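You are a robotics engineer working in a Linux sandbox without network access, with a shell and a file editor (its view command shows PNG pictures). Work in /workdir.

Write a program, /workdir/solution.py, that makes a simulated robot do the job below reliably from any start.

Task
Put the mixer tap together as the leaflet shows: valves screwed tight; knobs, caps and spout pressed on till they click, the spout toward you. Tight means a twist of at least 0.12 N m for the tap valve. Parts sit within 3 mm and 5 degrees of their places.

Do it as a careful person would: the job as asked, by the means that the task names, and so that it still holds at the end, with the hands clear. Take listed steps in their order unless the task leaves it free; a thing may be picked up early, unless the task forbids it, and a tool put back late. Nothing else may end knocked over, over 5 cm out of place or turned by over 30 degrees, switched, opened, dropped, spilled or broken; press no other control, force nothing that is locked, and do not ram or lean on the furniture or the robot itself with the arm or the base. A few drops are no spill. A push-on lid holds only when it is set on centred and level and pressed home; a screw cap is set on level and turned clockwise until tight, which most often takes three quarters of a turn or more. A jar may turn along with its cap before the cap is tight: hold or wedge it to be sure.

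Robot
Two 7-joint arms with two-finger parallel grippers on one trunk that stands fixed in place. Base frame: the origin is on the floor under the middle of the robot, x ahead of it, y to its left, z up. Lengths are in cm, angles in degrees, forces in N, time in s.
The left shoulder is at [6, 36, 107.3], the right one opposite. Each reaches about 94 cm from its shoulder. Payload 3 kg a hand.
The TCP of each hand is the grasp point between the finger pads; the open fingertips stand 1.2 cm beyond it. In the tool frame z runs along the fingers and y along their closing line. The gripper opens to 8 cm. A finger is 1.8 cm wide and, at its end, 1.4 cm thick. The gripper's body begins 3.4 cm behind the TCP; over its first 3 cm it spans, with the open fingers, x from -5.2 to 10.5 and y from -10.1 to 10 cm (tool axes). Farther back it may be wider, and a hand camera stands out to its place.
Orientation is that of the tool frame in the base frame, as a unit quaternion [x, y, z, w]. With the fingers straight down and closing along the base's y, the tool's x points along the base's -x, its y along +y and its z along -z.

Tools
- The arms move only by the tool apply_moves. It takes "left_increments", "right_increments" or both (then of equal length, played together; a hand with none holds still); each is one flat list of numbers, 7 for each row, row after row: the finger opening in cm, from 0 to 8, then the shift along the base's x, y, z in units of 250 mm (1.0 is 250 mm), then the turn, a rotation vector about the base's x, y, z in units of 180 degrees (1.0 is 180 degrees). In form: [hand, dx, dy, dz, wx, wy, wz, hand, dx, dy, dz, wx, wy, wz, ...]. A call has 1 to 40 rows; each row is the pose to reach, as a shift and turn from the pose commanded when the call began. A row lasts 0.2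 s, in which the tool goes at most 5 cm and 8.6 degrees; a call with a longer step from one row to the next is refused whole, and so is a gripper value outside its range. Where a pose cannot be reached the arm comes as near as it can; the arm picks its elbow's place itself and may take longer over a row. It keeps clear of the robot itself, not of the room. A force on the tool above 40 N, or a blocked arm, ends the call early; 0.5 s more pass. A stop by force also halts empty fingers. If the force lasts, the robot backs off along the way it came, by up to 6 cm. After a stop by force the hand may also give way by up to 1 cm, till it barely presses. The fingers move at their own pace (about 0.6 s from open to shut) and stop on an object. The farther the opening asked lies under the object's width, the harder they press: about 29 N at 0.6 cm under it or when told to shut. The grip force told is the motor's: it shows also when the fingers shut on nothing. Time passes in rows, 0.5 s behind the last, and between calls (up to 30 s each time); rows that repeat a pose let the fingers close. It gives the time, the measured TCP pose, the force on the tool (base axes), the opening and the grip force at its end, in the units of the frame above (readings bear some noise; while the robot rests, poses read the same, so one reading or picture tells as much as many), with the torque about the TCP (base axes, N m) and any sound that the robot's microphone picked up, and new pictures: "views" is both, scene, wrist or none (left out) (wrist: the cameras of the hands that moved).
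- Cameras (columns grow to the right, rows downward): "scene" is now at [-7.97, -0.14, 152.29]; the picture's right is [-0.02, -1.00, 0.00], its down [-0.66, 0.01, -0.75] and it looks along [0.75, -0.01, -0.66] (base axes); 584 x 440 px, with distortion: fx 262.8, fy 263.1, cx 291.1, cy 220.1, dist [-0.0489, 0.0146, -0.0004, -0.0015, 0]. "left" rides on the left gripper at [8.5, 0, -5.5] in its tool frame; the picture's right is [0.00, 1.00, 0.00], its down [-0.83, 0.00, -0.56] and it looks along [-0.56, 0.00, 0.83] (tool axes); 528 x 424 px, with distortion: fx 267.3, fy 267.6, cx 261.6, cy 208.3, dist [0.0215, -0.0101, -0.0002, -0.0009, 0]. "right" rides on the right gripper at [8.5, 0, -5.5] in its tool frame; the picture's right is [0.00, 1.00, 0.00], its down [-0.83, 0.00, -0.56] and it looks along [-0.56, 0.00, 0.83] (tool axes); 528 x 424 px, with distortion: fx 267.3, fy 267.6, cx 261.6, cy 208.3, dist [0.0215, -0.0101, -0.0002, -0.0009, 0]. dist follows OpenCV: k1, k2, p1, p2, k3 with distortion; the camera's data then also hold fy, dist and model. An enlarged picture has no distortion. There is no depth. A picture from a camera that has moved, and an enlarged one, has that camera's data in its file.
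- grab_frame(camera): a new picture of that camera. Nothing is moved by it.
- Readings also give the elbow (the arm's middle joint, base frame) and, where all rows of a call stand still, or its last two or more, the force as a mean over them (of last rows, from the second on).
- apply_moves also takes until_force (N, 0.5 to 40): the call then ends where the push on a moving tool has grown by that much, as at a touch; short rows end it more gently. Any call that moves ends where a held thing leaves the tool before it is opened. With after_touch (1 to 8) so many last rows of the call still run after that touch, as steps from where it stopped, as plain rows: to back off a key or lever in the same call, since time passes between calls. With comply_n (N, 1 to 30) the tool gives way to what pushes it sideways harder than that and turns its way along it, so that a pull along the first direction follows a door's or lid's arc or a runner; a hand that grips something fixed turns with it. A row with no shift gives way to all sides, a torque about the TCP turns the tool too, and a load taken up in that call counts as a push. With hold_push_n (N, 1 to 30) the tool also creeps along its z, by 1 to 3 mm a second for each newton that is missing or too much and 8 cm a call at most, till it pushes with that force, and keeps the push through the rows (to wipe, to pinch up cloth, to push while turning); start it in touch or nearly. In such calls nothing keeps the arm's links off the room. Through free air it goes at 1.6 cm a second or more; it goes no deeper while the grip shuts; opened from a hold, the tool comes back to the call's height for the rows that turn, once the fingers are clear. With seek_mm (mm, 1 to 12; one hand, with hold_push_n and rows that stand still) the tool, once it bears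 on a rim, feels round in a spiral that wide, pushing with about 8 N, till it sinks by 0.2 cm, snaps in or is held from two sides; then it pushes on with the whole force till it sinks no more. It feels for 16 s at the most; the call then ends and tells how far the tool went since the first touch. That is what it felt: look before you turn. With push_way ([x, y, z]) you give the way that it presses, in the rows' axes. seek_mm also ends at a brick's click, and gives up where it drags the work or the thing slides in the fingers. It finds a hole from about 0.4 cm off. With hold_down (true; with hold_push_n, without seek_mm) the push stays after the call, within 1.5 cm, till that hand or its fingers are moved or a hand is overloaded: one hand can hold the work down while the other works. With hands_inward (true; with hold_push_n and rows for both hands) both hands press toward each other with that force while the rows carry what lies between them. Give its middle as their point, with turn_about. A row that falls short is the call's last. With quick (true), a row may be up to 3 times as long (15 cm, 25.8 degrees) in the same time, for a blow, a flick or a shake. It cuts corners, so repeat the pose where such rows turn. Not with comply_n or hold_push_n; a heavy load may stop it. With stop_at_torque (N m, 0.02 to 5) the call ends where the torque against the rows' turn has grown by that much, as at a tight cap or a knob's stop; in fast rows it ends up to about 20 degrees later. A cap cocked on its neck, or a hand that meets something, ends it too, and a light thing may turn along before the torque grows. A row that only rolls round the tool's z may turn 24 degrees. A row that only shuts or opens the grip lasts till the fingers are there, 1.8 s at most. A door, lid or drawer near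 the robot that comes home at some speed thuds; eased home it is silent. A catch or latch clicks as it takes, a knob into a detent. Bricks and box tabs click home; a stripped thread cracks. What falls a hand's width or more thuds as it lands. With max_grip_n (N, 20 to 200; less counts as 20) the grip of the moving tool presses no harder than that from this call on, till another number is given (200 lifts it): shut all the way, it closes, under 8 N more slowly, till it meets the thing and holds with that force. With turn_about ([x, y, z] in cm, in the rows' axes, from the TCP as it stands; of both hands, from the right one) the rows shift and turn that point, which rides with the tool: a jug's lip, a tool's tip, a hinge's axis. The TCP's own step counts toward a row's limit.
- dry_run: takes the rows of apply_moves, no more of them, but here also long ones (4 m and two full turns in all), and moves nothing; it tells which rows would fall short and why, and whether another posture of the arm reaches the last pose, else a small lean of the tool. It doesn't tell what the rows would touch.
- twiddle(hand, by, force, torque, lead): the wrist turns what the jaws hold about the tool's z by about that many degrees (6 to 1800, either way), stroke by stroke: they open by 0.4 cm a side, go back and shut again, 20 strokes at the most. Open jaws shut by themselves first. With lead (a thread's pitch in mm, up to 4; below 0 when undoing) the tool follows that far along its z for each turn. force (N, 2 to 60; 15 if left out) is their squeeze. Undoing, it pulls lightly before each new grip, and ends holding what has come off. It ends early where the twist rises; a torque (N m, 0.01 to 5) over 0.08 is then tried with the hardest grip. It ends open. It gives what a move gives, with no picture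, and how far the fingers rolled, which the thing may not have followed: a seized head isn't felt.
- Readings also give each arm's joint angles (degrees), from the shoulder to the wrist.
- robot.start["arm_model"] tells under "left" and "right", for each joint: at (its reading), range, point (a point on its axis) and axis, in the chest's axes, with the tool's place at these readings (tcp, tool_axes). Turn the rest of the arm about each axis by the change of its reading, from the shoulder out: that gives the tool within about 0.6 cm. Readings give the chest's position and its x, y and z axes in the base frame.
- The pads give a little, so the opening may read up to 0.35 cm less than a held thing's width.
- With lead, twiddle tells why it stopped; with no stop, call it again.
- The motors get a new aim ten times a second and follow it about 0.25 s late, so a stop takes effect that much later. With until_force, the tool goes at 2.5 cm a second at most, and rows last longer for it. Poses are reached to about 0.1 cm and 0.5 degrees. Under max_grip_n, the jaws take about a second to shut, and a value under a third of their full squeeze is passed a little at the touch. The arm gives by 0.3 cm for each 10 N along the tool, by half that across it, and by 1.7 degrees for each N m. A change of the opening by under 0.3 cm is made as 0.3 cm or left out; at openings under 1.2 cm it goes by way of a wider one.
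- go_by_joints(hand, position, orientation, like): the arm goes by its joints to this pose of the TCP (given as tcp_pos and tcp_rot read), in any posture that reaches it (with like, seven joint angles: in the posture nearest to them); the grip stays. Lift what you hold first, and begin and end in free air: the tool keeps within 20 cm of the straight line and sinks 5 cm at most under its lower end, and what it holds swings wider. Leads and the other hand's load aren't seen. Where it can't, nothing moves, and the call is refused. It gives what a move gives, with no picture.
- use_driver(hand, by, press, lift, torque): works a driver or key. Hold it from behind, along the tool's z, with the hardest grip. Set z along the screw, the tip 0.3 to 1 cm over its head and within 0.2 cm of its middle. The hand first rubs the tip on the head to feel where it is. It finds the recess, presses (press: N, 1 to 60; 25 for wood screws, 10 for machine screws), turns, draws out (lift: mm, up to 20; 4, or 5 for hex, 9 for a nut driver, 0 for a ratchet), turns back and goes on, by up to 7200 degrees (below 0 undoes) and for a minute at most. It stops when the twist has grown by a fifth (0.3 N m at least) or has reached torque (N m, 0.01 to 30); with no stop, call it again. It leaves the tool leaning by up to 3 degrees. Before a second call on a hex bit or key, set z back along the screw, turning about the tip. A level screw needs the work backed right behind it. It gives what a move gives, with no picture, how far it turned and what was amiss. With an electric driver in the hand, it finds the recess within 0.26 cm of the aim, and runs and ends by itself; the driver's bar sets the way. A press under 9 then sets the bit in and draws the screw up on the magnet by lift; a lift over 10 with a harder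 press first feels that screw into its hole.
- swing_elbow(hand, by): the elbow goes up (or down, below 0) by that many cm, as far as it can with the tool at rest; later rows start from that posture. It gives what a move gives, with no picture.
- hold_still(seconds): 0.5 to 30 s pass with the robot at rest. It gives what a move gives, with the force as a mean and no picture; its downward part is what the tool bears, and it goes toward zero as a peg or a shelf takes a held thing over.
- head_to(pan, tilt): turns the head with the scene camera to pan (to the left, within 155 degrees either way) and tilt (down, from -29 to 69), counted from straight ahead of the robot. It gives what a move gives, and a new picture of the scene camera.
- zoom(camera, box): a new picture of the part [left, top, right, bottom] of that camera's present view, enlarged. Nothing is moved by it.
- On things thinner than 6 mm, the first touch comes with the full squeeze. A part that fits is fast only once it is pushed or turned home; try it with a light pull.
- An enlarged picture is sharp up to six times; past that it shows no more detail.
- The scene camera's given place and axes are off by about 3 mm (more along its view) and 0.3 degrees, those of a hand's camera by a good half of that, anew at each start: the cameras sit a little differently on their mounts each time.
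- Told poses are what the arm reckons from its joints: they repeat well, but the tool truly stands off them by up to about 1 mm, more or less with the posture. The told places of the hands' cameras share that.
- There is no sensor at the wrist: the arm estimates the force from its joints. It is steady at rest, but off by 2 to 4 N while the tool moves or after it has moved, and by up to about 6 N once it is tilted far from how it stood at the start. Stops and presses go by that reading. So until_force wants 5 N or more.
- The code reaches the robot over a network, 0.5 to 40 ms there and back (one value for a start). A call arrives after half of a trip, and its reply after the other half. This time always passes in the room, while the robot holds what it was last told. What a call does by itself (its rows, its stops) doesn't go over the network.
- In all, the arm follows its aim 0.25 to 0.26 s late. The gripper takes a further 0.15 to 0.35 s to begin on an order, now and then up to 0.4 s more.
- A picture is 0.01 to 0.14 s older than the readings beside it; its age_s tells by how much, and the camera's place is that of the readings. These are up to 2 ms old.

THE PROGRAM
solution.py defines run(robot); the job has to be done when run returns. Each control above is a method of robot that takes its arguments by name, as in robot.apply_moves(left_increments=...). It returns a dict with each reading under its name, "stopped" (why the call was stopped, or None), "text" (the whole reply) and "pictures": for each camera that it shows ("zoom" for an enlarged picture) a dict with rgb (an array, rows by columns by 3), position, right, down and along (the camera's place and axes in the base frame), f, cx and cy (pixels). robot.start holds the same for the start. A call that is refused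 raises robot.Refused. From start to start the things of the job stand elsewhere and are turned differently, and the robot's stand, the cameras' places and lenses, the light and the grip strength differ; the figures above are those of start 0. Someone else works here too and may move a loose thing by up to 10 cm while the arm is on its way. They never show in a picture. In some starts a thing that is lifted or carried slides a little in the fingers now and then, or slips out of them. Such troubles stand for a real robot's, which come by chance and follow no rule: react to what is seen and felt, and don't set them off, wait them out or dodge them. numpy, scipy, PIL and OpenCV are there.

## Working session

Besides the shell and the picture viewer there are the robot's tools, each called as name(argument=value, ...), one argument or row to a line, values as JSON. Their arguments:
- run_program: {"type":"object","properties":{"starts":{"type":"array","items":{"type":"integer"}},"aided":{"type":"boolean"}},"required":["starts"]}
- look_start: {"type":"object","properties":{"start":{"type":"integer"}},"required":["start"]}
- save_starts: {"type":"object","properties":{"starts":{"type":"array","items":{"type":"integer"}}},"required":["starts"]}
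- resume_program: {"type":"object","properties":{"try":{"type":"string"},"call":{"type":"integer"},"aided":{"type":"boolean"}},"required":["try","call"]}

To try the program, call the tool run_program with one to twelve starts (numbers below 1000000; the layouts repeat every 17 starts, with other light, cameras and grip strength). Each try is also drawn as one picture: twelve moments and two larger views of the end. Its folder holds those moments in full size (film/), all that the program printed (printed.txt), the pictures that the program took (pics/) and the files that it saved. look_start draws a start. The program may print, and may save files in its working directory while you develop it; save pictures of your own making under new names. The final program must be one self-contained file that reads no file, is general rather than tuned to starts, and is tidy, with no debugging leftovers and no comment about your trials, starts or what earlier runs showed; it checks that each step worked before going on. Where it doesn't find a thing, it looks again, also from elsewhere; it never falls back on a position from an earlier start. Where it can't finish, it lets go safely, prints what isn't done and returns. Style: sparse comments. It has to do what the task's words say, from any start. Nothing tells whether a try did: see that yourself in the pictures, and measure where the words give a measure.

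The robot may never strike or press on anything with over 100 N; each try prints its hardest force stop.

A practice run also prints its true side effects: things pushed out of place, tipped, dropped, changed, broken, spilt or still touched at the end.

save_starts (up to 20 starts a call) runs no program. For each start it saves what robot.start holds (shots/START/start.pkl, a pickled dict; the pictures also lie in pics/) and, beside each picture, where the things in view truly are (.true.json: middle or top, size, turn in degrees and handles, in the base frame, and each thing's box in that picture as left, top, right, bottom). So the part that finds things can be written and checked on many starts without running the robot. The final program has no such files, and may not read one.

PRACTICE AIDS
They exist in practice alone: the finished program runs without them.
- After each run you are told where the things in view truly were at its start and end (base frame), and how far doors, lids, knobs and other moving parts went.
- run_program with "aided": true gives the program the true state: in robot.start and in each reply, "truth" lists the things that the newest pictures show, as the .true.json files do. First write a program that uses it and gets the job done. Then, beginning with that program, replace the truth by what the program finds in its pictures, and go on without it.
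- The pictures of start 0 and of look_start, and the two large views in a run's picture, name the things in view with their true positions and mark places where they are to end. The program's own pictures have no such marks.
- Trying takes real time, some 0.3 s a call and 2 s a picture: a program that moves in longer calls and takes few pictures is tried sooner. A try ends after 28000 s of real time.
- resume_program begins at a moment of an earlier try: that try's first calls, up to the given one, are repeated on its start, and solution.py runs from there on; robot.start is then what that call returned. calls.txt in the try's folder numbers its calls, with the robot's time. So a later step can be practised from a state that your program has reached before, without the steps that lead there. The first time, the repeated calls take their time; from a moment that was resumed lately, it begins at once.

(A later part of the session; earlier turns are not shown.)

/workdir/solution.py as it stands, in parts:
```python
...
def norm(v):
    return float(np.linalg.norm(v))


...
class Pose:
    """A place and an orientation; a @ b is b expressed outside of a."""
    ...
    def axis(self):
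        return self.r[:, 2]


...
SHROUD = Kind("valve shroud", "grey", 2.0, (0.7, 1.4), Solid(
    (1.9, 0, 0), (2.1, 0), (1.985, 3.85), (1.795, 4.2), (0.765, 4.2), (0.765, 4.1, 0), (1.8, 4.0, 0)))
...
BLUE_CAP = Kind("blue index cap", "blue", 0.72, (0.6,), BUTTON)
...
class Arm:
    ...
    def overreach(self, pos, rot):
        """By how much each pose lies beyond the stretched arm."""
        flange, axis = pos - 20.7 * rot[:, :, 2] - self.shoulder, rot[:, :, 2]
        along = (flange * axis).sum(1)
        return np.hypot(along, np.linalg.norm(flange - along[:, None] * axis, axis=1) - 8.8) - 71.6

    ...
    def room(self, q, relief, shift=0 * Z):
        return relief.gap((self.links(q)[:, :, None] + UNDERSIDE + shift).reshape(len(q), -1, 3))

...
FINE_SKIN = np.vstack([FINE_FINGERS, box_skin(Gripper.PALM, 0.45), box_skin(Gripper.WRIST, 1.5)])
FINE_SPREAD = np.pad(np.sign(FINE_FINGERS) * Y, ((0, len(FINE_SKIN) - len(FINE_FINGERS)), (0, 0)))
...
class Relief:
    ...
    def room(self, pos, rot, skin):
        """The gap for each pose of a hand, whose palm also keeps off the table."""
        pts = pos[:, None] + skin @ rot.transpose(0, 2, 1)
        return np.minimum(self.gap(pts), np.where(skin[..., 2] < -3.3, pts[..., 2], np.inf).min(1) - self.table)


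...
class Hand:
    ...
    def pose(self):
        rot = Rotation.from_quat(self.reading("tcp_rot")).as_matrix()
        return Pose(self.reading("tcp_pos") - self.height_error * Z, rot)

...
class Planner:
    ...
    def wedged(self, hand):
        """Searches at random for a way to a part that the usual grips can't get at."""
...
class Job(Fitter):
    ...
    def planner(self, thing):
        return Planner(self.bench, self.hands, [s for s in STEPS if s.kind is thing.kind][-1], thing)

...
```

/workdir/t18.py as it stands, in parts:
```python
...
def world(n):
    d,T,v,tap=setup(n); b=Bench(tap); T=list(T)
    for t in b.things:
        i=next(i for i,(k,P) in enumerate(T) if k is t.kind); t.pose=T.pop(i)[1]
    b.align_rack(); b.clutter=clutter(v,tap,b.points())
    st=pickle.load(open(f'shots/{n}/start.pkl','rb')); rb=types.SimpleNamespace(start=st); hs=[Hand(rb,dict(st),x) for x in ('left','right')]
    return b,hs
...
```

View /workdir/tmp/a.png

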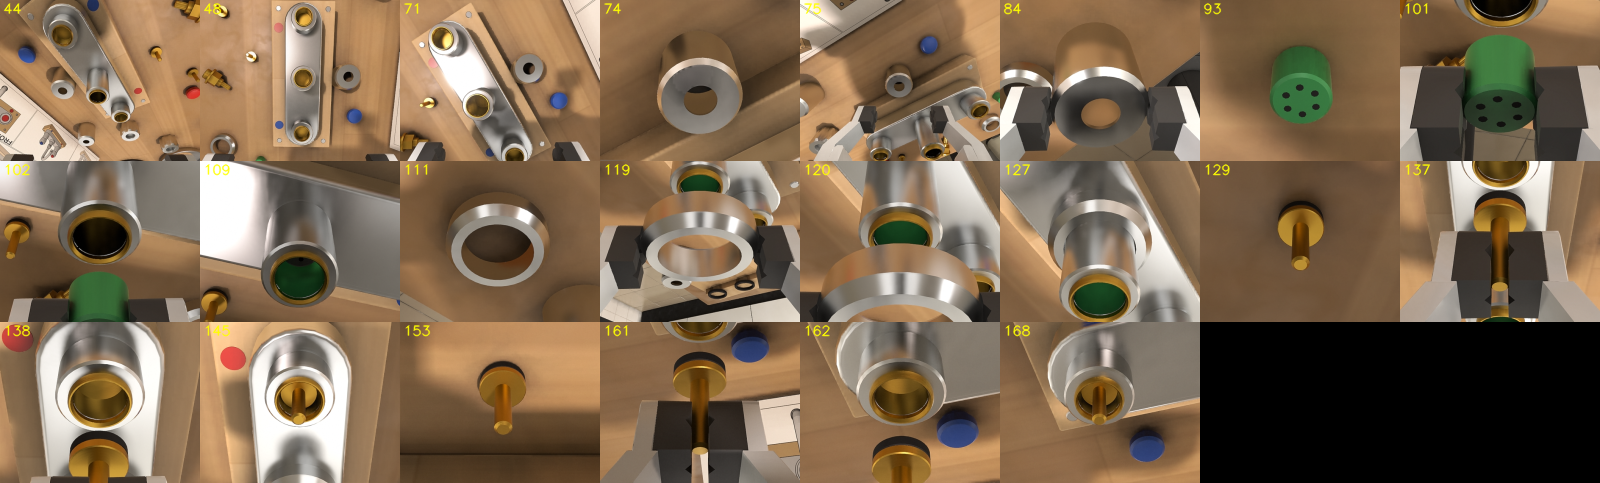

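```bash
cd /workdir && sed -n 92,110p runs/0*_start62/notes.txt | cut -c1-200 | head -5; for f in runs/0*_start{11,45,62}/notes.txt; do echo $f; grep -E "wedged|aside|replan| down |TROUBLE" $f | awk '/aside blue/{p=1} p' | head -9 | cut -c1-170; done; cat > t33.py <<'EOF'
from t18 import *
import solution
b,hs=world(11); j=Job.__new__(Job); j.bench=b; j.hands=hs
t=next(t for t in b.things if t.kind is BLUE_CAP); p0=t.pose
s=min((t for t in b.things if t.kind is SHROUD),key=lambda s:norm(s.pose.p-p0.p)); s.pose=Pose([56,-12,74])
print([ (h.arm.shoulder.round(1)) for h in hs])
rng=np.random.default_rng(0)
for i in range(10):
    t.pose=p0+rng.normal(size=3)*[.25,.15,0]*(i>0); t0=time.time()
    pl=j.planner(t); out=[]
    for h in hs:
        w=pl.wedged(h); T=w.tool
        out.append(f'{w.cost:.0f} room {pl.here.room(T.p[None],T.r[None],FINE_SKIN+w.grip.wide/2*FINE_SPREAD)[0]:.2f} over {h.arm.overreach(T.p[None],T.r[None])[0]:.2f} ax {T.axis.round(2)} y {T.r[:,1].round(2)} d {(T.p-t.pose.p).round(1)} w {w.grip.wide:.1f}')
    print((t.pose.p-p0.p).round(2),' | '.join(out),round(time.time()-t0),flush=True)
EOF
timeout 500 python t33.py
```

```text
92 held spout collar 4.48 [0.18  0.    1.394] 0.521 [0.16  0.012 1.386] [-0.099 -0.005 -0.995] 0.523 [0.173 0.012 1.377] [-0.1   -0.006 -0.995] TRUE d[-0.   -0.01 -0.1 ] tilt 1 x [-0.959  0.265 -0.102
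93 mark 0.518 [ 0.027 -0.013 -0.004]
94 in [] [ 0.007  0.05  -3.965] -4.0 [ 1.2  0.  -0.1] TRUE d[-0.01  0.04 -0.12] tilt 0
95 after spout collar 0.48 0.876 [ 0.016  0.036 -4.202] [-0.001  0.002  1.   ] TRUE d[-0.02  0.05 -0.19] tilt 0
96 seated True True True
runs/031_start11/notes.txt
60 aside blue index cap 54.341
67 replan -0.12 0.125
68 wedged left 127.458 [162.096  30.216   1.531   0.019  -1.      0.659] 7.935
69 wedged right 38.455 [174.353  20.894  -8.827  -0.072   0.899   0.98 ] 7.065
70 aside blue index cap 51.82
72 down [ 0.021 -0.026 -0.079] 0.125 [ 0.2 -1.1 -0.8]
74 TROUBLE the jaws didn't close on the blue index cap
75 wedged left 126.385 [170.424  28.643   8.822  -0.405  -0.998   1.   ] 7.55
76 wedged right 37.737 [187.335  24.908  -9.38    0.335   0.783   0.782] 6.541
runs/035_start11/notes.txt
50 aside blue index cap 51.682
56 down [ 0.013 -0.032  0.028] 0.125 [-1.   0.3 -0.4] False
66 down [-0.022  0.041 -0.014] 1.5 [ 2.   1.1 -0.7] False
76 down [ 0.011 -0.005 -0.03 ] 2.0 [ 0.4  2.  -1.1] False
86 down [0.006 0.075 0.034] 1.5 [ 2.3 -0.2  0. ] False
100 down [ 0.052 -0.016  0.017] 1.5 [ 0.  -0.2 -1.4] False
111 down [ 0.004 -0.071 -0.05 ] 0.75 [-0.5 -1.1 -0.6] False
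113 onward set down 9.586
121 down [0.036 0.027 0.081] 1.5 [ 0.3  0.5 -0.1] False
runs/047_start45/notes.txt
47 aside blue index cap 63.764
53 down [-0.014 -0.034 -0.011] -0.046 [-2.2 -1.4  1. ] False
62 down [-0.053  0.006  0.001] 2.0 [-0.4  1.5  0.1] False
72 down [-0.015  0.091 -0.013] 2.0 [1.4 2.  0.3] False
82 down [-0.042 -0.042 -0.022] 1.5 [2.  2.5 1.6] False
92 down [-0.059  0.015 -0.064] 1.5 [0.8 1.4 0.9] False
106 down [-0.022 -0.034  0.027] 0.75 [-1.7 -0.9  1.3] False
108 onward set down 9.044
115 down [0.05  0.045 0.098] 2.0 [-0.2  2.4  4.4] False
runs/050_start62/notes.txt
57 aside blue index cap 63.571
63 replan -0.081 0.0
64 wedged left 82.013 [153.957  29.794   2.214   0.998  -0.995   0.522] 7.873
65 wedged right 49.529 [203.111  30.09   -5.057   0.057   0.869   0.928] 7.172
66 aside blue index cap 63.397
68 down [-0.018 -0.06  -0.093] 0.0 [3.  0.  0.8] False
79 down [ 0.046 -0.018 -0.11 ] 1.5 [0.7 0.3 0.2] False
89 down [-0.034 -0.007 -0.061] 1.5 [ 3.1 -0.5  1.2] False
99 down [ 0.076 -0.019  0.052] 2.0 [3.1 0.4 1. ] False
runs/051_start62/notes.txt
95 aside blue index cap 51.71
101 replan 0.0 0.125
102 wedged left 123.737 [156.024  31.933   5.345  -0.024  -0.92    0.989] 7.372
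103 wedged right 49.411 [203.207  29.264  -3.896   0.101   0.922   0.898] 7.466
104 aside blue index cap 63.402
106 down [ 0.018 -0.054 -0.023] 0.0 [1.9 0.4 1.4] False
117 down [-0.049 -0.022 -0.031] 1.5 [0.8 1.  0.8] False
127 down [ 0.024 -0.032 -0.09 ] 1.5 [ 2.4 -0.3  1. ] False
131 TROUBLE the spout collar slipped out of the hand
[array([  6. ,  36. , 107.3]), array([  6. , -36. , 107.3])]
[0. 0. 0.] 127 room -0.07 over 0.00 ax [ 0.43 -0.28 -0.86] y [-0.31 -0.94  0.15] d [0.7 2.2 2.2] w 7.6 | 41 room 0.12 over -0.65 ax [ 0.42  0.28 -0.87] y [ 0.41 -0.91 -0.09] d [ 0.9 -1.8  2.3] w 7.1 6
[ 0.03 -0.08  0.  ] 127 room -0.07 over -0.00 ax [ 0.43 -0.27 -0.86] y [-0.27 -0.95  0.16] d [0.6 2.1 2.3] w 7.3 | 41 room 0.12 over -0.50 ax [ 0.42  0.23 -0.88] y [ 0.4  -0.92 -0.05] d [ 1.  -2.   2.3] w 7.7 6
[0.33 0.14 0.  ] 71 room 0.00 over 0.12 ax [ 0.44 -0.21 -0.87] y [-0.15 -0.98  0.16] d [0.5 2.3 2.3] w 7.6 | 54 room 0.00 over -0.16 ax [ 0.42  0.04 -0.91] y [ 0.03 -1.   -0.03] d [ 0.1 -2.3  2.3] w 7.9 6
[-0.32 -0.09  0.  ] 83 room 0.00 over 0.23 ax [ 0.39 -0.31 -0.87] y [-0.4  -0.91  0.15] d [1.  2.1 2.3] w 7.6 | 33 room 0.25 over -0.09 ax [ 0.31  0.36 -0.88] y [ 0.49 -0.86 -0.18] d [ 0.7 -1.2  2.3] w 5.7 8
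[-0.58 -0.03  0.  ] 126 room -0.05 over -0.01 ax [ 0.38 -0.34 -0.86] y [-0.46 -0.88  0.15] d [0.9 1.9 2.3] w 7.3 | 30 room 0.25 over -1.10 ax [ 0.39  0.29 -0.87] y [ 0.36 -0.92 -0.14] d [ 0.9 -2.1  2.3] w 7.6 8
[-0.18 -0.08  0.  ] 82 room 0.00 over 0.24 ax [ 0.41 -0.3  -0.86] y [-0.47 -0.88  0.08] d [1.  2.  2.3] w 7.6 | 42 room 0.12 over -0.75 ax [ 0.41  0.27 -0.87] y [ 0.4  -0.91 -0.09] d [ 0.9 -1.9  2.3] w 7.3 8
[0.1  0.16 0.  ] 76 room 0.00 over 0.17 ax [ 0.42 -0.25 -0.87] y [-0.29 -0.95  0.13] d [0.7 2.2 2.3] w 7.6 | 42 room 0.12 over -0.51 ax [ 0.42  0.25 -0.87] y [ 0.41 -0.91 -0.07] d [ 0.8 -2.1  2.2] w 7.8 8
[ 0.34 -0.1   0.  ] 73 room 0.00 over 0.14 ax [ 0.44 -0.24 -0.86] y [-0.23 -0.96  0.15] d [0.5 2.1 2.3] w 7.3 | 54 room 0.00 over -0.35 ax [ 0.43  0.04 -0.9 ] y [-0.   -1.   -0.05] d [ 0.1 -2.3  2.3] w 7.8 6
[0.23 0.01 0.  ] 127 room -0.07 over -0.02 ax [ 0.45 -0.26 -0.85] y [-0.31 -0.94  0.13] d [0.7 2.2 2.3] w 7.6 | 43 room 0.12 over -0.27 ax [ 0.4   0.31 -0.86] y [ 0.46 -0.88 -0.1 ] d [ 0.9 -1.6  2.3] w 6.8 5
[-0.23 -0.07  0.  ] 126 room -0.07 over -0.03 ax [ 0.43 -0.3  -0.85] y [-0.42 -0.9   0.11] d [1.  2.  2.3] w 7.5 | 42 room 0.12 over -0.42 ax [ 0.38  0.23 -0.9 ] y [ 0.39 -0.92 -0.07] d [ 0.9 -2.1  2.2] w 7.8 5
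```

```bash
cd /workdir && ls && wc -l src/*.py && ls runs 2>/dev/null | tail -30
```

```text
__pycache__
an.py
an2.py
build.sh
dev.py
e1.py
e2.py
e3.py
e4.py
ed.py
final.py
geo.py
lib0.py
mkfinal.py
mont.py
no.py
notes.txt
ov.py
ov.txt
pics
ps.py
runs
sh.py
shots
solution.py
src
start0
sv
t1.py
t10.py
t11.py
t12.py
t13.py
t14.py
t15.py
t16.py
t17.py
t18.py
t19.py
t2.py
t20.py
t21.py
t22.py
t23.py
t24.py
t25.py
t26.py
t27.py
t28.py
t29.py
t3.py
t30.py
t31.py
t32.py
t33.py
t4.py
t5.py
t6.py
t7.py
t8.py
t9.py
taps.pkl
tmp
x1.py
x10.py
x11.py
x12.py
x2.py
x3.py
x4.py
x5.py
x6.py
x7.py
x8.py
x9.py
    48 src/00_head.py
    26 src/05_dev.py
   157 src/10_view.py
   200 src/20_solid.py
    49 src/22_fit.py
   121 src/25_parts.py
   176 src/27_find.py
   112 src/30_arm.py
   125 src/35_room.py
   299 src/40_hand.py
   132 src/50_grips.py
   180 src/60_bench.py
   218 src/70_plan.py
   204 src/75_scout.py
   239 src/80_job.py
   192 src/85_fitter.py
   181 src/90_job.py
  2659 total
050_start62
050_start63
050_start64
050_start65
050_start66
050_start67
051_start62
051_start63
051_start64
051_start65
051_start66
051_start67
052_start68
052_start69
052_start70
052_start71
052_start72
052_start73
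053_start102
053_start103
053_start104
053_start105
053_start106
053_start107
054_start108
054_start109
054_start110
054_start111
054_start112
054_start113
```

```bash
cd /workdir && cat src/70_plan.py && cat src/90_job.py
```

```text
# ---------------------------------------------------------------- planning

Way = namedtuple("Way", "cost action hand grip tool")
HOVER, ASTRIDE = 6.0, 5.6
RELAY, HAND_OVER, HOPELESS = 8.0, 12.0, 90.0


def cheapest(ways):
    return min(ways, key=lambda way: way.cost, default=Way(np.inf, None, None, None, None))


class Planner:
    """Chooses the hands, grips and detours that bring one thing to its place."""

    def __init__(self, bench, hands, step, thing):
        self.bench, self.hands, self.step, self.thing, self.kind = bench, hands, step, thing, step.kind
        self.here, self.there = bench.relief(thing), bench.relief(thing, step.post)
        self.fits, self.spared = {}, {}

    def ways(self, action, hand, grip, poses, relief, hover=HOVER):
        """For each pose of the part the best way to have it there with this grip."""
        turns = spins(self.kind, poses[0])
        tools = [pose @ spin @ grip.pose for pose in poses for spin in turns]
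        slack = 0.3 * Z * leaning(self.kind, poses[0])
        cost = hand.rate([tool + slack for tool in tools], grip.wide, relief, hover)
        if poses[0] is self.thing.pose:
            cost += [8 * self.bench.over_ridge(self.thing, tool) + 20 * self.thing.blocks(tool) for tool in tools]
        eyes = np.array([tool.apply(CAMERA.p) + hover * Z for tool in tools])
        aims = np.repeat([pose.apply(self.kind.middle) for pose in poses], len(turns), axis=0)
        sights = aims[:, None] + np.linspace(0.2, 0.8, 15)[:, None] * (eyes - aims)[:, None]
        cost = (cost + 6 * (relief.gap(sights) < 0.5)).reshape(len(poses), -1)
        return [Way(row.min(), action, hand, grip, tools[i * len(turns) + row.argmin()]) for i, row in enumerate(cost)]

    def direct(self, hand, grip):
        if (hand, grip) not in self.fits:
            height, way = self.bench.release_height(self.step, grip), cheapest([])
            if height <= self.step.high and grip.tilt <= {VALVE: 8, SPOUT: 85, INSERT: 85}.get(self.kind, 50):
                goal = self.bench.goal(self.step, height)
                way = self.ways("fit", hand, grip, [goal], self.there, self.step.clear + 2.5 - height)[0]
            self.fits[hand, grip] = way._replace(cost=way.cost + grip.cost)
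        return self.fits[hand, grip]

    def handed(self, hand, grip):
        other, ways = self.hands[hand is self.hands[0]], []
        for second in top_grips(self.kind):
            cost = HAND_OVER + self.direct(other, second).cost
            for a in (0,) if self.kind is SPOUT else (0, 90, 180, 270) if cost < HOPELESS else ():
                spun = Grip(self.kind, Pose(0 * Z, turn(Z, a)) @ second.pose)
                gap = hand_gap(grip, spun)
                if gap > 0.1:
                    ways.append(Way(cost + cramp(gap), "hand over", other, spun, None))
        return cheapest(ways)

    def finish(self, hand, grip):
        if grip.rough:
            return cheapest([])
        way = self.direct(hand, grip)
        return way if way.cost < HAND_OVER else cheapest([way, self.handed(hand, grip)])

    def takes(self, poses):
        """For each pose, all ways to pick the part up there."""
        columns = [self.ways("pick", hand, grip, poses, self.here)
                   for hand in self.hands for grip in grips_on(self.kind, poses[0])]
        return [[way._replace(cost=way.cost + way.grip.cost) for way in row if way.cost < HOPELESS]
                for row in zip(*columns)]

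    def awkward(self, hand, tries):
        """Cost, tool pose and opening for rows of heading, tilt, roll, shifts along x and y, and depth."""
        kind, pose = self.kind, self.thing.pose
        skin = pose.apply(kind.skin[::5])
        floor, height = skin[:, 2].min(), np.ptp(skin[:, 2])
        lowest, highest = (kind.tips, max(kind.tips, height - 0.6)) if upright(pose) else (0.15, 0.3)
        tools, penalties = [], []
        for way, tilt, roll, ahead, side, share in tries:
            askew = 90 if abs(pose.axis[2]) > 0.94 else angle(heading(way + 90), pose.axis * [1, 1, 0])
            askew = min(askew, 180 - askew)
            centre = pose.apply(kind.middle if askew < 15 or kind is not VALVE else 1.4 * Z)
            tool = from_above(lowest + share * (highest - lowest), tilt)
            ahead *= 0.45 if abs(tilt) < 15 or ahead * tilt < 0 else 0.15
            side *= (3.6 - kind.shape.radius) * (upright(pose) and height < 1.5 * kind.shape.radius)
            tools.append(Pose([*centre[:2], floor], turn(Z, way)) @
                         (about(tool, tool.p, turn(X, roll)) + [ahead, side, 0]))
            penalties.append(abs(tilt) / 14 + abs(roll) / 2.5 + 8 * abs(ahead) + 2.5 * abs(side) +
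                             1.5 * share * (highest - lowest) +
                             np.interp(askew, [10, 16, 44, 52, 90], [6, 200, 200, 5, 0]))
        pos, rot = np.array([t.p for t in tools]), np.array([t.r for t in tools])
        local = (skin - pos[:, None]) @ rot
        between = (np.abs(local[..., 0]) < 1.6) & (local[..., 2] < 1.8)
        openings = 2 * np.where(between, np.abs(local[..., 1]), 0).max(1) + 0.8
        room = np.concatenate([self.here.room(pos[k], rot[k], FINE_SKIN + openings[k, None, None] / 2 * FINE_SPREAD)
                               for k in np.array_split(np.arange(len(pos)), len(pos) // 30)])
        beyond = np.maximum(hand.arm.overreach(pos, rot), 0) + np.maximum(openings - 8, 0)
        return cramp(room) + penalties + 100 * beyond, tools, openings

    def wedged(self, hand):
        """Searches at random for a way to a part that the usual grips can't get at."""
        if norm((self.thing.middle - hand.arm.shoulder)[:2]) > 92:
            return cheapest([])
        random = np.random.default_rng(0)
        low, high = np.array([[-20, -50, -12, -1, -1, 0], [380, 50, 12, 1, 1, 1]])
        tries = random.uniform(low, high, (900, 6))
        for spread in (0.1, 0.07, 0.05, 0.04, 0.03, 0.02, 0.01, 0):
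            cost, tools, openings = self.awkward(hand, tries)
            best = np.argsort(cost)[:80]
            if spread < 0.06:
                cost[best] += np.minimum(hand.rate([tools[i] for i in best], 0, self.here, arm_only=True), 150)
                best = best[np.argsort(cost[best])]
            tries = np.repeat(tries[best[:20]], 15, axis=0)
            noise = spread * random.normal(size=tries.shape) * (np.arange(len(tries)) % 15 > 0)[:, None]
            tries = np.clip(tries + noise * (high - low) * [0.5, 1, 2, 3, 2, 2], low, high)
        tool, rough = tools[best[0]], not upright(self.thing.pose)
        held = tool.inverse() @ self.thing.pose
        grip = Grip(self.kind, (held if rough else centred(self.kind, held)).inverse(), 4, rough)
        grip.wide = openings[best[0]]
        note("wedged", hand.name, cost[best[0]], tries[0], openings[best[0]])
        return Way(cost[best[0]] + grip.cost, "pick", hand, grip, tool)

    def tangled(self, hand):
        """Rough ways to take a fallen spout wherever its tube is free."""
        pose, ways = self.thing.pose, []
        grips = tube_grips(-pose.r[2])
        cost = np.concatenate([hand.rate([pose @ g for g in lot], 3.2, self.here) for lot in np.array_split(grips, 12)])
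        cost += [4 + norm(g.p - SPOUT.middle) / 2 + angle((pose @ g).axis, -Z) / 15 for g in grips]
        for i in np.argsort(cost)[:200]:
            grip, tool = Grip(SPOUT, grips[i], rough=True), pose @ grips[i]
            gap = box_gap([*Gripper(grip.wide).fingers, *Gripper.PALM], grip.pose.local(SPOUT.skin))
            if len(ways) < 8 and gap > 0.4:
                ways.append(Way(cost[i] + 20 * self.thing.blocks(tool), "pick", hand, grip, tool))
        return ways

    def picks(self):
        ways = self.takes([self.thing.pose])[0]
        if cheapest(ways).cost > 14 and self.kind not in (SEAL, RING, SPOUT):
            ways += [self.wedged(hand) for hand in self.hands]
        if self.kind is SPOUT and not upright(self.thing.pose):
            ways += [way for hand in self.hands for way in self.tangled(hand)]
        return sorted((way for way in ways if way.cost < HOPELESS), key=lambda way: way.cost)

    def spares(self, rest):
        """Poses in which the part may be set down on the way, and the cost from each of them on."""
        if rest is None:
            poses = [self.bench.goal(self.step, -1.56) @ Pose(0 * Z, turn(Z, a)) for a in range(0, 360, 30)]
        else:
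            poses = [resting(self.kind, r) + spot for spot in self.bench.free_spots(self.thing, 10)
                     for r in turned(rest, 45)]
            skins = [pose.apply(self.kind.skin[::7]) + 0.4 * Z for pose in poses]
            poses = [p for p, skin in zip(poses, skins) if self.bench.on_table(skin) and self.here.gap(skin[None]) > 0]
        return poses, [min((way.cost + self.finish(way.hand, way.grip).cost for way in row), default=np.inf)
                       for row in (self.takes(poses) if poses else [])]

    def relayed(self, hand, grip):
        rest = self.kind.usual_rest
        if self.kind is SPOUT:
            rest = min(SPOUT.rests, key=lambda r: (r @ grip.pose).axis[2]) if grip.rough or grip.tilt > 85 else None
        elif abs(grip.tilt - angle(rest.axis, Z)) > 50 or grip.rough:
            rest = self.kind.rest_near(angle(self.thing.pose.axis, Z))
        if rest not in self.spared:
            self.spared[rest] = self.spares(rest)
        poses, costs = self.spared[rest]
        if not poses:
            return cheapest([])
        if self.kind is SPOUT and grip.rough:
            closing = (rest @ grip.pose).r[:, 1]
            poses = [pose @ rest.inverse() @ SPOUT.laid(swing(closing, closing * [1, 1, 0]) @ rest.r) for pose in poses]
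        lowest = (poses[0] @ grip.pose).apply(Gripper(grip.wide).skin()[:-len(PALM_SKIN)])[:, 2].min()
        lift = max(0, self.bench.table + 0.03 - lowest) * Z
        ways = self.ways("set down", hand, grip, [pose + lift for pose in poses], self.here)
        return cheapest(way._replace(cost=way.cost + RELAY + cost) for way, cost in zip(ways, costs))

    def needless(self, cost):
        return cost < RELAY + 4 + HAND_OVER * (not upright(self.thing.pose))

    def onward(self, hand, grip):
        """What to do next with the part in this hand."""
        way = self.finish(hand, grip)
        return way if self.needless(way.cost) else cheapest([way, self.relayed(hand, grip)])

    def begin(self, follows=None):
        """How to pick the part up, with the cost of all that follows."""
        best, picks = cheapest([]), self.picks()
        for follow in follows or (self.finish, self.relayed):
            for way in picks:
                if way.cost < best.cost:
                    best = cheapest([best, way._replace(cost=way.cost + follow(way.hand, way.grip).cost)])
            if self.needless(best.cost):
                break
        return best

    def astride(self, middle, direction):
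        """The best way to have the open jaws on either side of a ring, closing along a direction."""
        ways = []
        for hand, grip in itertools.product(self.hands, top_grips(self.kind)):
            offsets = np.array([0, 15, -15, 30, -30] * 2)
            headings = bearing(direction) + offsets + np.repeat([90, -90], 5)
            tools = [Pose(middle, turn(Z, a)) @ grip.pose for a in headings]
            cost = hand.rate(tools, ASTRIDE, self.there) + np.abs(offsets) / 5 + grip.cost
            ways.append(Way(cost.min(), "nudge", hand, grip, tools[cost.argmin()]))
        return cheapest(ways)

    def meetings(self, giver, way):
        """Poses of the giving hand, low over bare table, at which the other can take the part; the best first."""
        held, taker = giver.load.held, way.hand
        heights = (20, 26) if self.kind is SPOUT else (12, 17, 22)
        tries = list(itertools.product(self.bench.free_spots(self.thing, 5), heights, (60, 90, 120, -60, -90, -120),
                                       (-85, -60, -45, 45, 60, 85), (0,) if self.kind is VALVE else (0, 45, -45, 90)))
        tools = [Pose(spot + height * Z, turn(Z, yaw) @ turn(Y, tilt) @ DOWN @ turn(Z, roll))
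                 for spot, height, yaw, tilt, roll in tries]
        takes = [tool @ held @ way.grip.pose for tool in tools]
        cost = giver.rate(tools, giver.opening + 2, self.here, 0) + taker.rate(takes, way.grip.wide, self.here, 0)
        order = [i for i in np.argsort(cost)[:60] if cost[i] < HOPELESS]
        if not order:
            return []
        links = [hand.arm.links(hand.arm.solve(np.array([poses[i].p for i in order]),
                                               np.array([poses[i].r for i in order]))[0])[:, :6]
                 for hand, poses in ((giver, tools), (taker, takes))]
        apart = np.linalg.norm(links[0][:, :, None] - links[1][:, None], axis=3).min((1, 2))
        cost = cost[order] + 2 * np.maximum(28 - apart, 0) + [tools[i].p[2] / 10 for i in order]
        return [tools[order[i]] for i in np.argsort(cost)]
# ---------------------------------------------------------------- the job

class Job(Fitter):
    def held_grip(self, thing):
        if not thing.rough:
            thing.held = centred(thing.kind, thing.held)
        return Grip(thing.kind, thing.held.inverse(), rough=thing.rough)

    def advance(self, step):
        """Makes the next move toward a step; tells when the step is done."""
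        bench, hand = self.bench, self.holder()
        if hand is None:
            if bench.missing():
                self.look_again(step)
                return self.done(step)
            things = [t for t in bench.things if t.kind is step.kind and t.loose]
            things = [t for t in things if not any(lies_on(other.kind, other.pose, t) for other in things)]
            plans = [(Planner(bench, self.hands, step, t).begin(), t) for t in things]
            way, thing = min(plans, key=lambda plan: plan[0].cost)
            note("plan", step.kind.name, way.cost, way.hand and (way.hand.name, way.grip.tilt, way.grip.rough), hand_time(self))
            if way.cost < 60 or not self.make_room(thing, way.cost):
                if way.hand is None:
                    self.lose(thing, "can't be got at")
                self.pick(thing, way)
            return False
        self.check_load(hand)
        self.park(self.other(hand))
        planner = Planner(bench, self.hands, step, hand.load)
        way = planner.onward(hand, self.held_grip(hand.load))
        note("onward", way.action, way.cost)
        if way.cost > 2 * HOPELESS:
            raise Trouble(f"there is no way on with the {step.kind.name}")
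        if way.action == "hand over":
            self.hand_over(planner, way)
        elif way.action == "fit":
            self.fit(step, way)
        elif step.kind is SPOUT and upright(way.tool @ hand.load.held):
            self.lower(hand, step._replace(low=-1.5), way.tool, (way.tool @ hand.load.held).r)
            self.let_go(hand)
            hand.line(hand.pose + 4 * Z)
        else:
            self.set_down(way)
        return self.done(step)

    def look_again(self, step=None):
        """Searches near where a thing was last, on the step's post, and then everywhere."""
        bench = self.bench
        self.look_near(self.clue)
        for thing in bench.missing()[:1]:
            if step and thing.kind is step.kind and norm((self.clue - bench.post(step.post).p)[:2]) < 7:
                self.look_on_post(thing, step)
        if bench.missing():
            self.look_everywhere(self.clue)
        if bench.missing():
            raise NotFound(f"the {bench.missing()[0].kind.name} can't be found")

    def done(self, step):
        return any(t.step is step for t in self.bench.things)

    def planner(self, thing):
        return Planner(self.bench, self.hands, [s for s in STEPS if s.kind is thing.kind][-1], thing)

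    def gets_shut_in(self, thing):
        """Whether the growing tap would make the thing hard to get at."""
        bench, planner = self.bench, self.planner(thing)
        before = STEPS[:STEPS.index(planner.step)]
        if thing.pose is None or bench.on_rack(thing) or len(before) < 8:
            return False
        now = cheapest(planner.takes([thing.pose])[0]).cost
        for step in before:
            planner.here.add(bench.goal(step, step.home).apply(step.kind.skin))
        later = cheapest(planner.takes([thing.pose])[0]).cost
        note("later", thing.kind.name, now, later)
        return later > 14 and (later > now + 3 or later > HOPELESS)

    def clear_the_way(self):
        for thing in sorted(self.bench.things, key=lambda t: -t.kind.shape.top):
            for _ in range(3):
                if not self.gets_shut_in(thing):
                    break
                self.persist(lambda: self.move_aside(thing))

    def make_room(self, thing, cost):
        """Moves a neighbour that makes a thing hard to get at; tells whether there was one to move."""
        bench = self.bench
        near = [t for t in bench.standing(thing) if t.loose and not bench.on_rack(t) and t not in thing.made_room
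                and norm(t.middle - thing.middle) < 11]
        for other in sorted(near, key=lambda t: norm(t.middle - thing.middle)):
            pose, other.pose = other.pose, None
            gain = min(cost, 2 * HOPELESS) - self.planner(thing).begin().cost
            other.pose = pose
            planner = self.planner(other)
            if (gain > 8 or cost > HOPELESS) and planner.begin([planner.relayed]).cost < 45:
                thing.made_room.append(other)
                self.persist(lambda: self.move_aside(other))
                return True
        return False

    def move_aside(self, thing):
        """Makes the next move toward having the thing on a free spot; tells when there is no more to do."""
        hand = self.holder()
        if hand is None and self.bench.missing():
            self.look_again()
            return True
        planner = self.planner(thing)
        if hand is None:
            way = planner.begin([planner.relayed])
            note("aside", thing.kind.name, way.cost)
            return way.hand is None or self.pick(thing, way)
        way = planner.relayed(hand, self.held_grip(thing))
        if way.cost > 2 * HOPELESS:
            raise Trouble(f"there is no place for the {thing.kind.name}")
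        self.set_down(way)
        return True

    def recover(self):
        """Lifts the hands clear after a mishap."""
        for hand in self.hands:
            try:
                self.check_load(hand)
            except Trouble as trouble:
                print(f"Trying again: {trouble}.")
            if hand.pose.p[2] < self.bench.table + 18 and not self.other(hand).load:
                hand.line(hand.pose + 5 * Z, step=2)

    def persist(self, move):
        """Repeats a move until it tells that it is done."""
        mishaps = 0
        for _ in range(40):
            try:
                if move():
                    return
            except (Trouble, self.robot.Refused) as trouble:
                mishaps += 3 if isinstance(trouble, NotFound) else 1
                note("TROUBLE", trouble)
                if mishaps > 7:
                    raise
                print(f"Trying again: {trouble}.")
                self.recover()
        raise Trouble("a step takes too many moves")

    def assemble(self):
        for hand in self.hands:
            hand.calibrate()
            hand.grip = 8.0
        self.park(*self.hands)
        self.find_bench()
        self.clue = self.bench.tap.p
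        self.clear_the_way()
        for step in STEPS:
            self.persist(lambda: self.advance(step))

    def withdraw(self):
        """Sets down what a hand still holds, the spout on its post, and takes the hands away."""
        bench, hand = self.bench, self.holder()
        if hand:
            self.recover()
        if hand and hand.load:
            pose, lowest = hand.pose @ hand.load.held, hand.pose.apply(hand.skin())[:, 2].min()
            if hand.load.kind is SPOUT and upright(pose):
                shift = bench.goal(STEPS[-1], STEPS[-1].low).p - pose.p
            else:
                spot = (bench.free_spots(hand.load, 1) or [bench.tap.apply(-12 * X)])[0]
                shift = spot - [*pose.p[:2], lowest - 0.1]
            tool = hand.pose + shift
            self.go(hand, tool + HOVER * Z)
            hand.descend(tool, 8, 0.7)
            self.let_go(hand)
            hand.line(hand.pose + HOVER * Z)
        self.park(*self.hands)


def run(robot):
    job = Job(robot)
    for stage in (job.assemble, job.withdraw):
        try:
            stage()
        except (Trouble, robot.Refused) as trouble:
            print(f"Stopped: {trouble}.")
    left = [step.kind.name for step in STEPS if not (job.bench and job.done(step))]
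    print("Not fitted: " + ", ".join(left) + "." if left else "The tap is assembled.")
```

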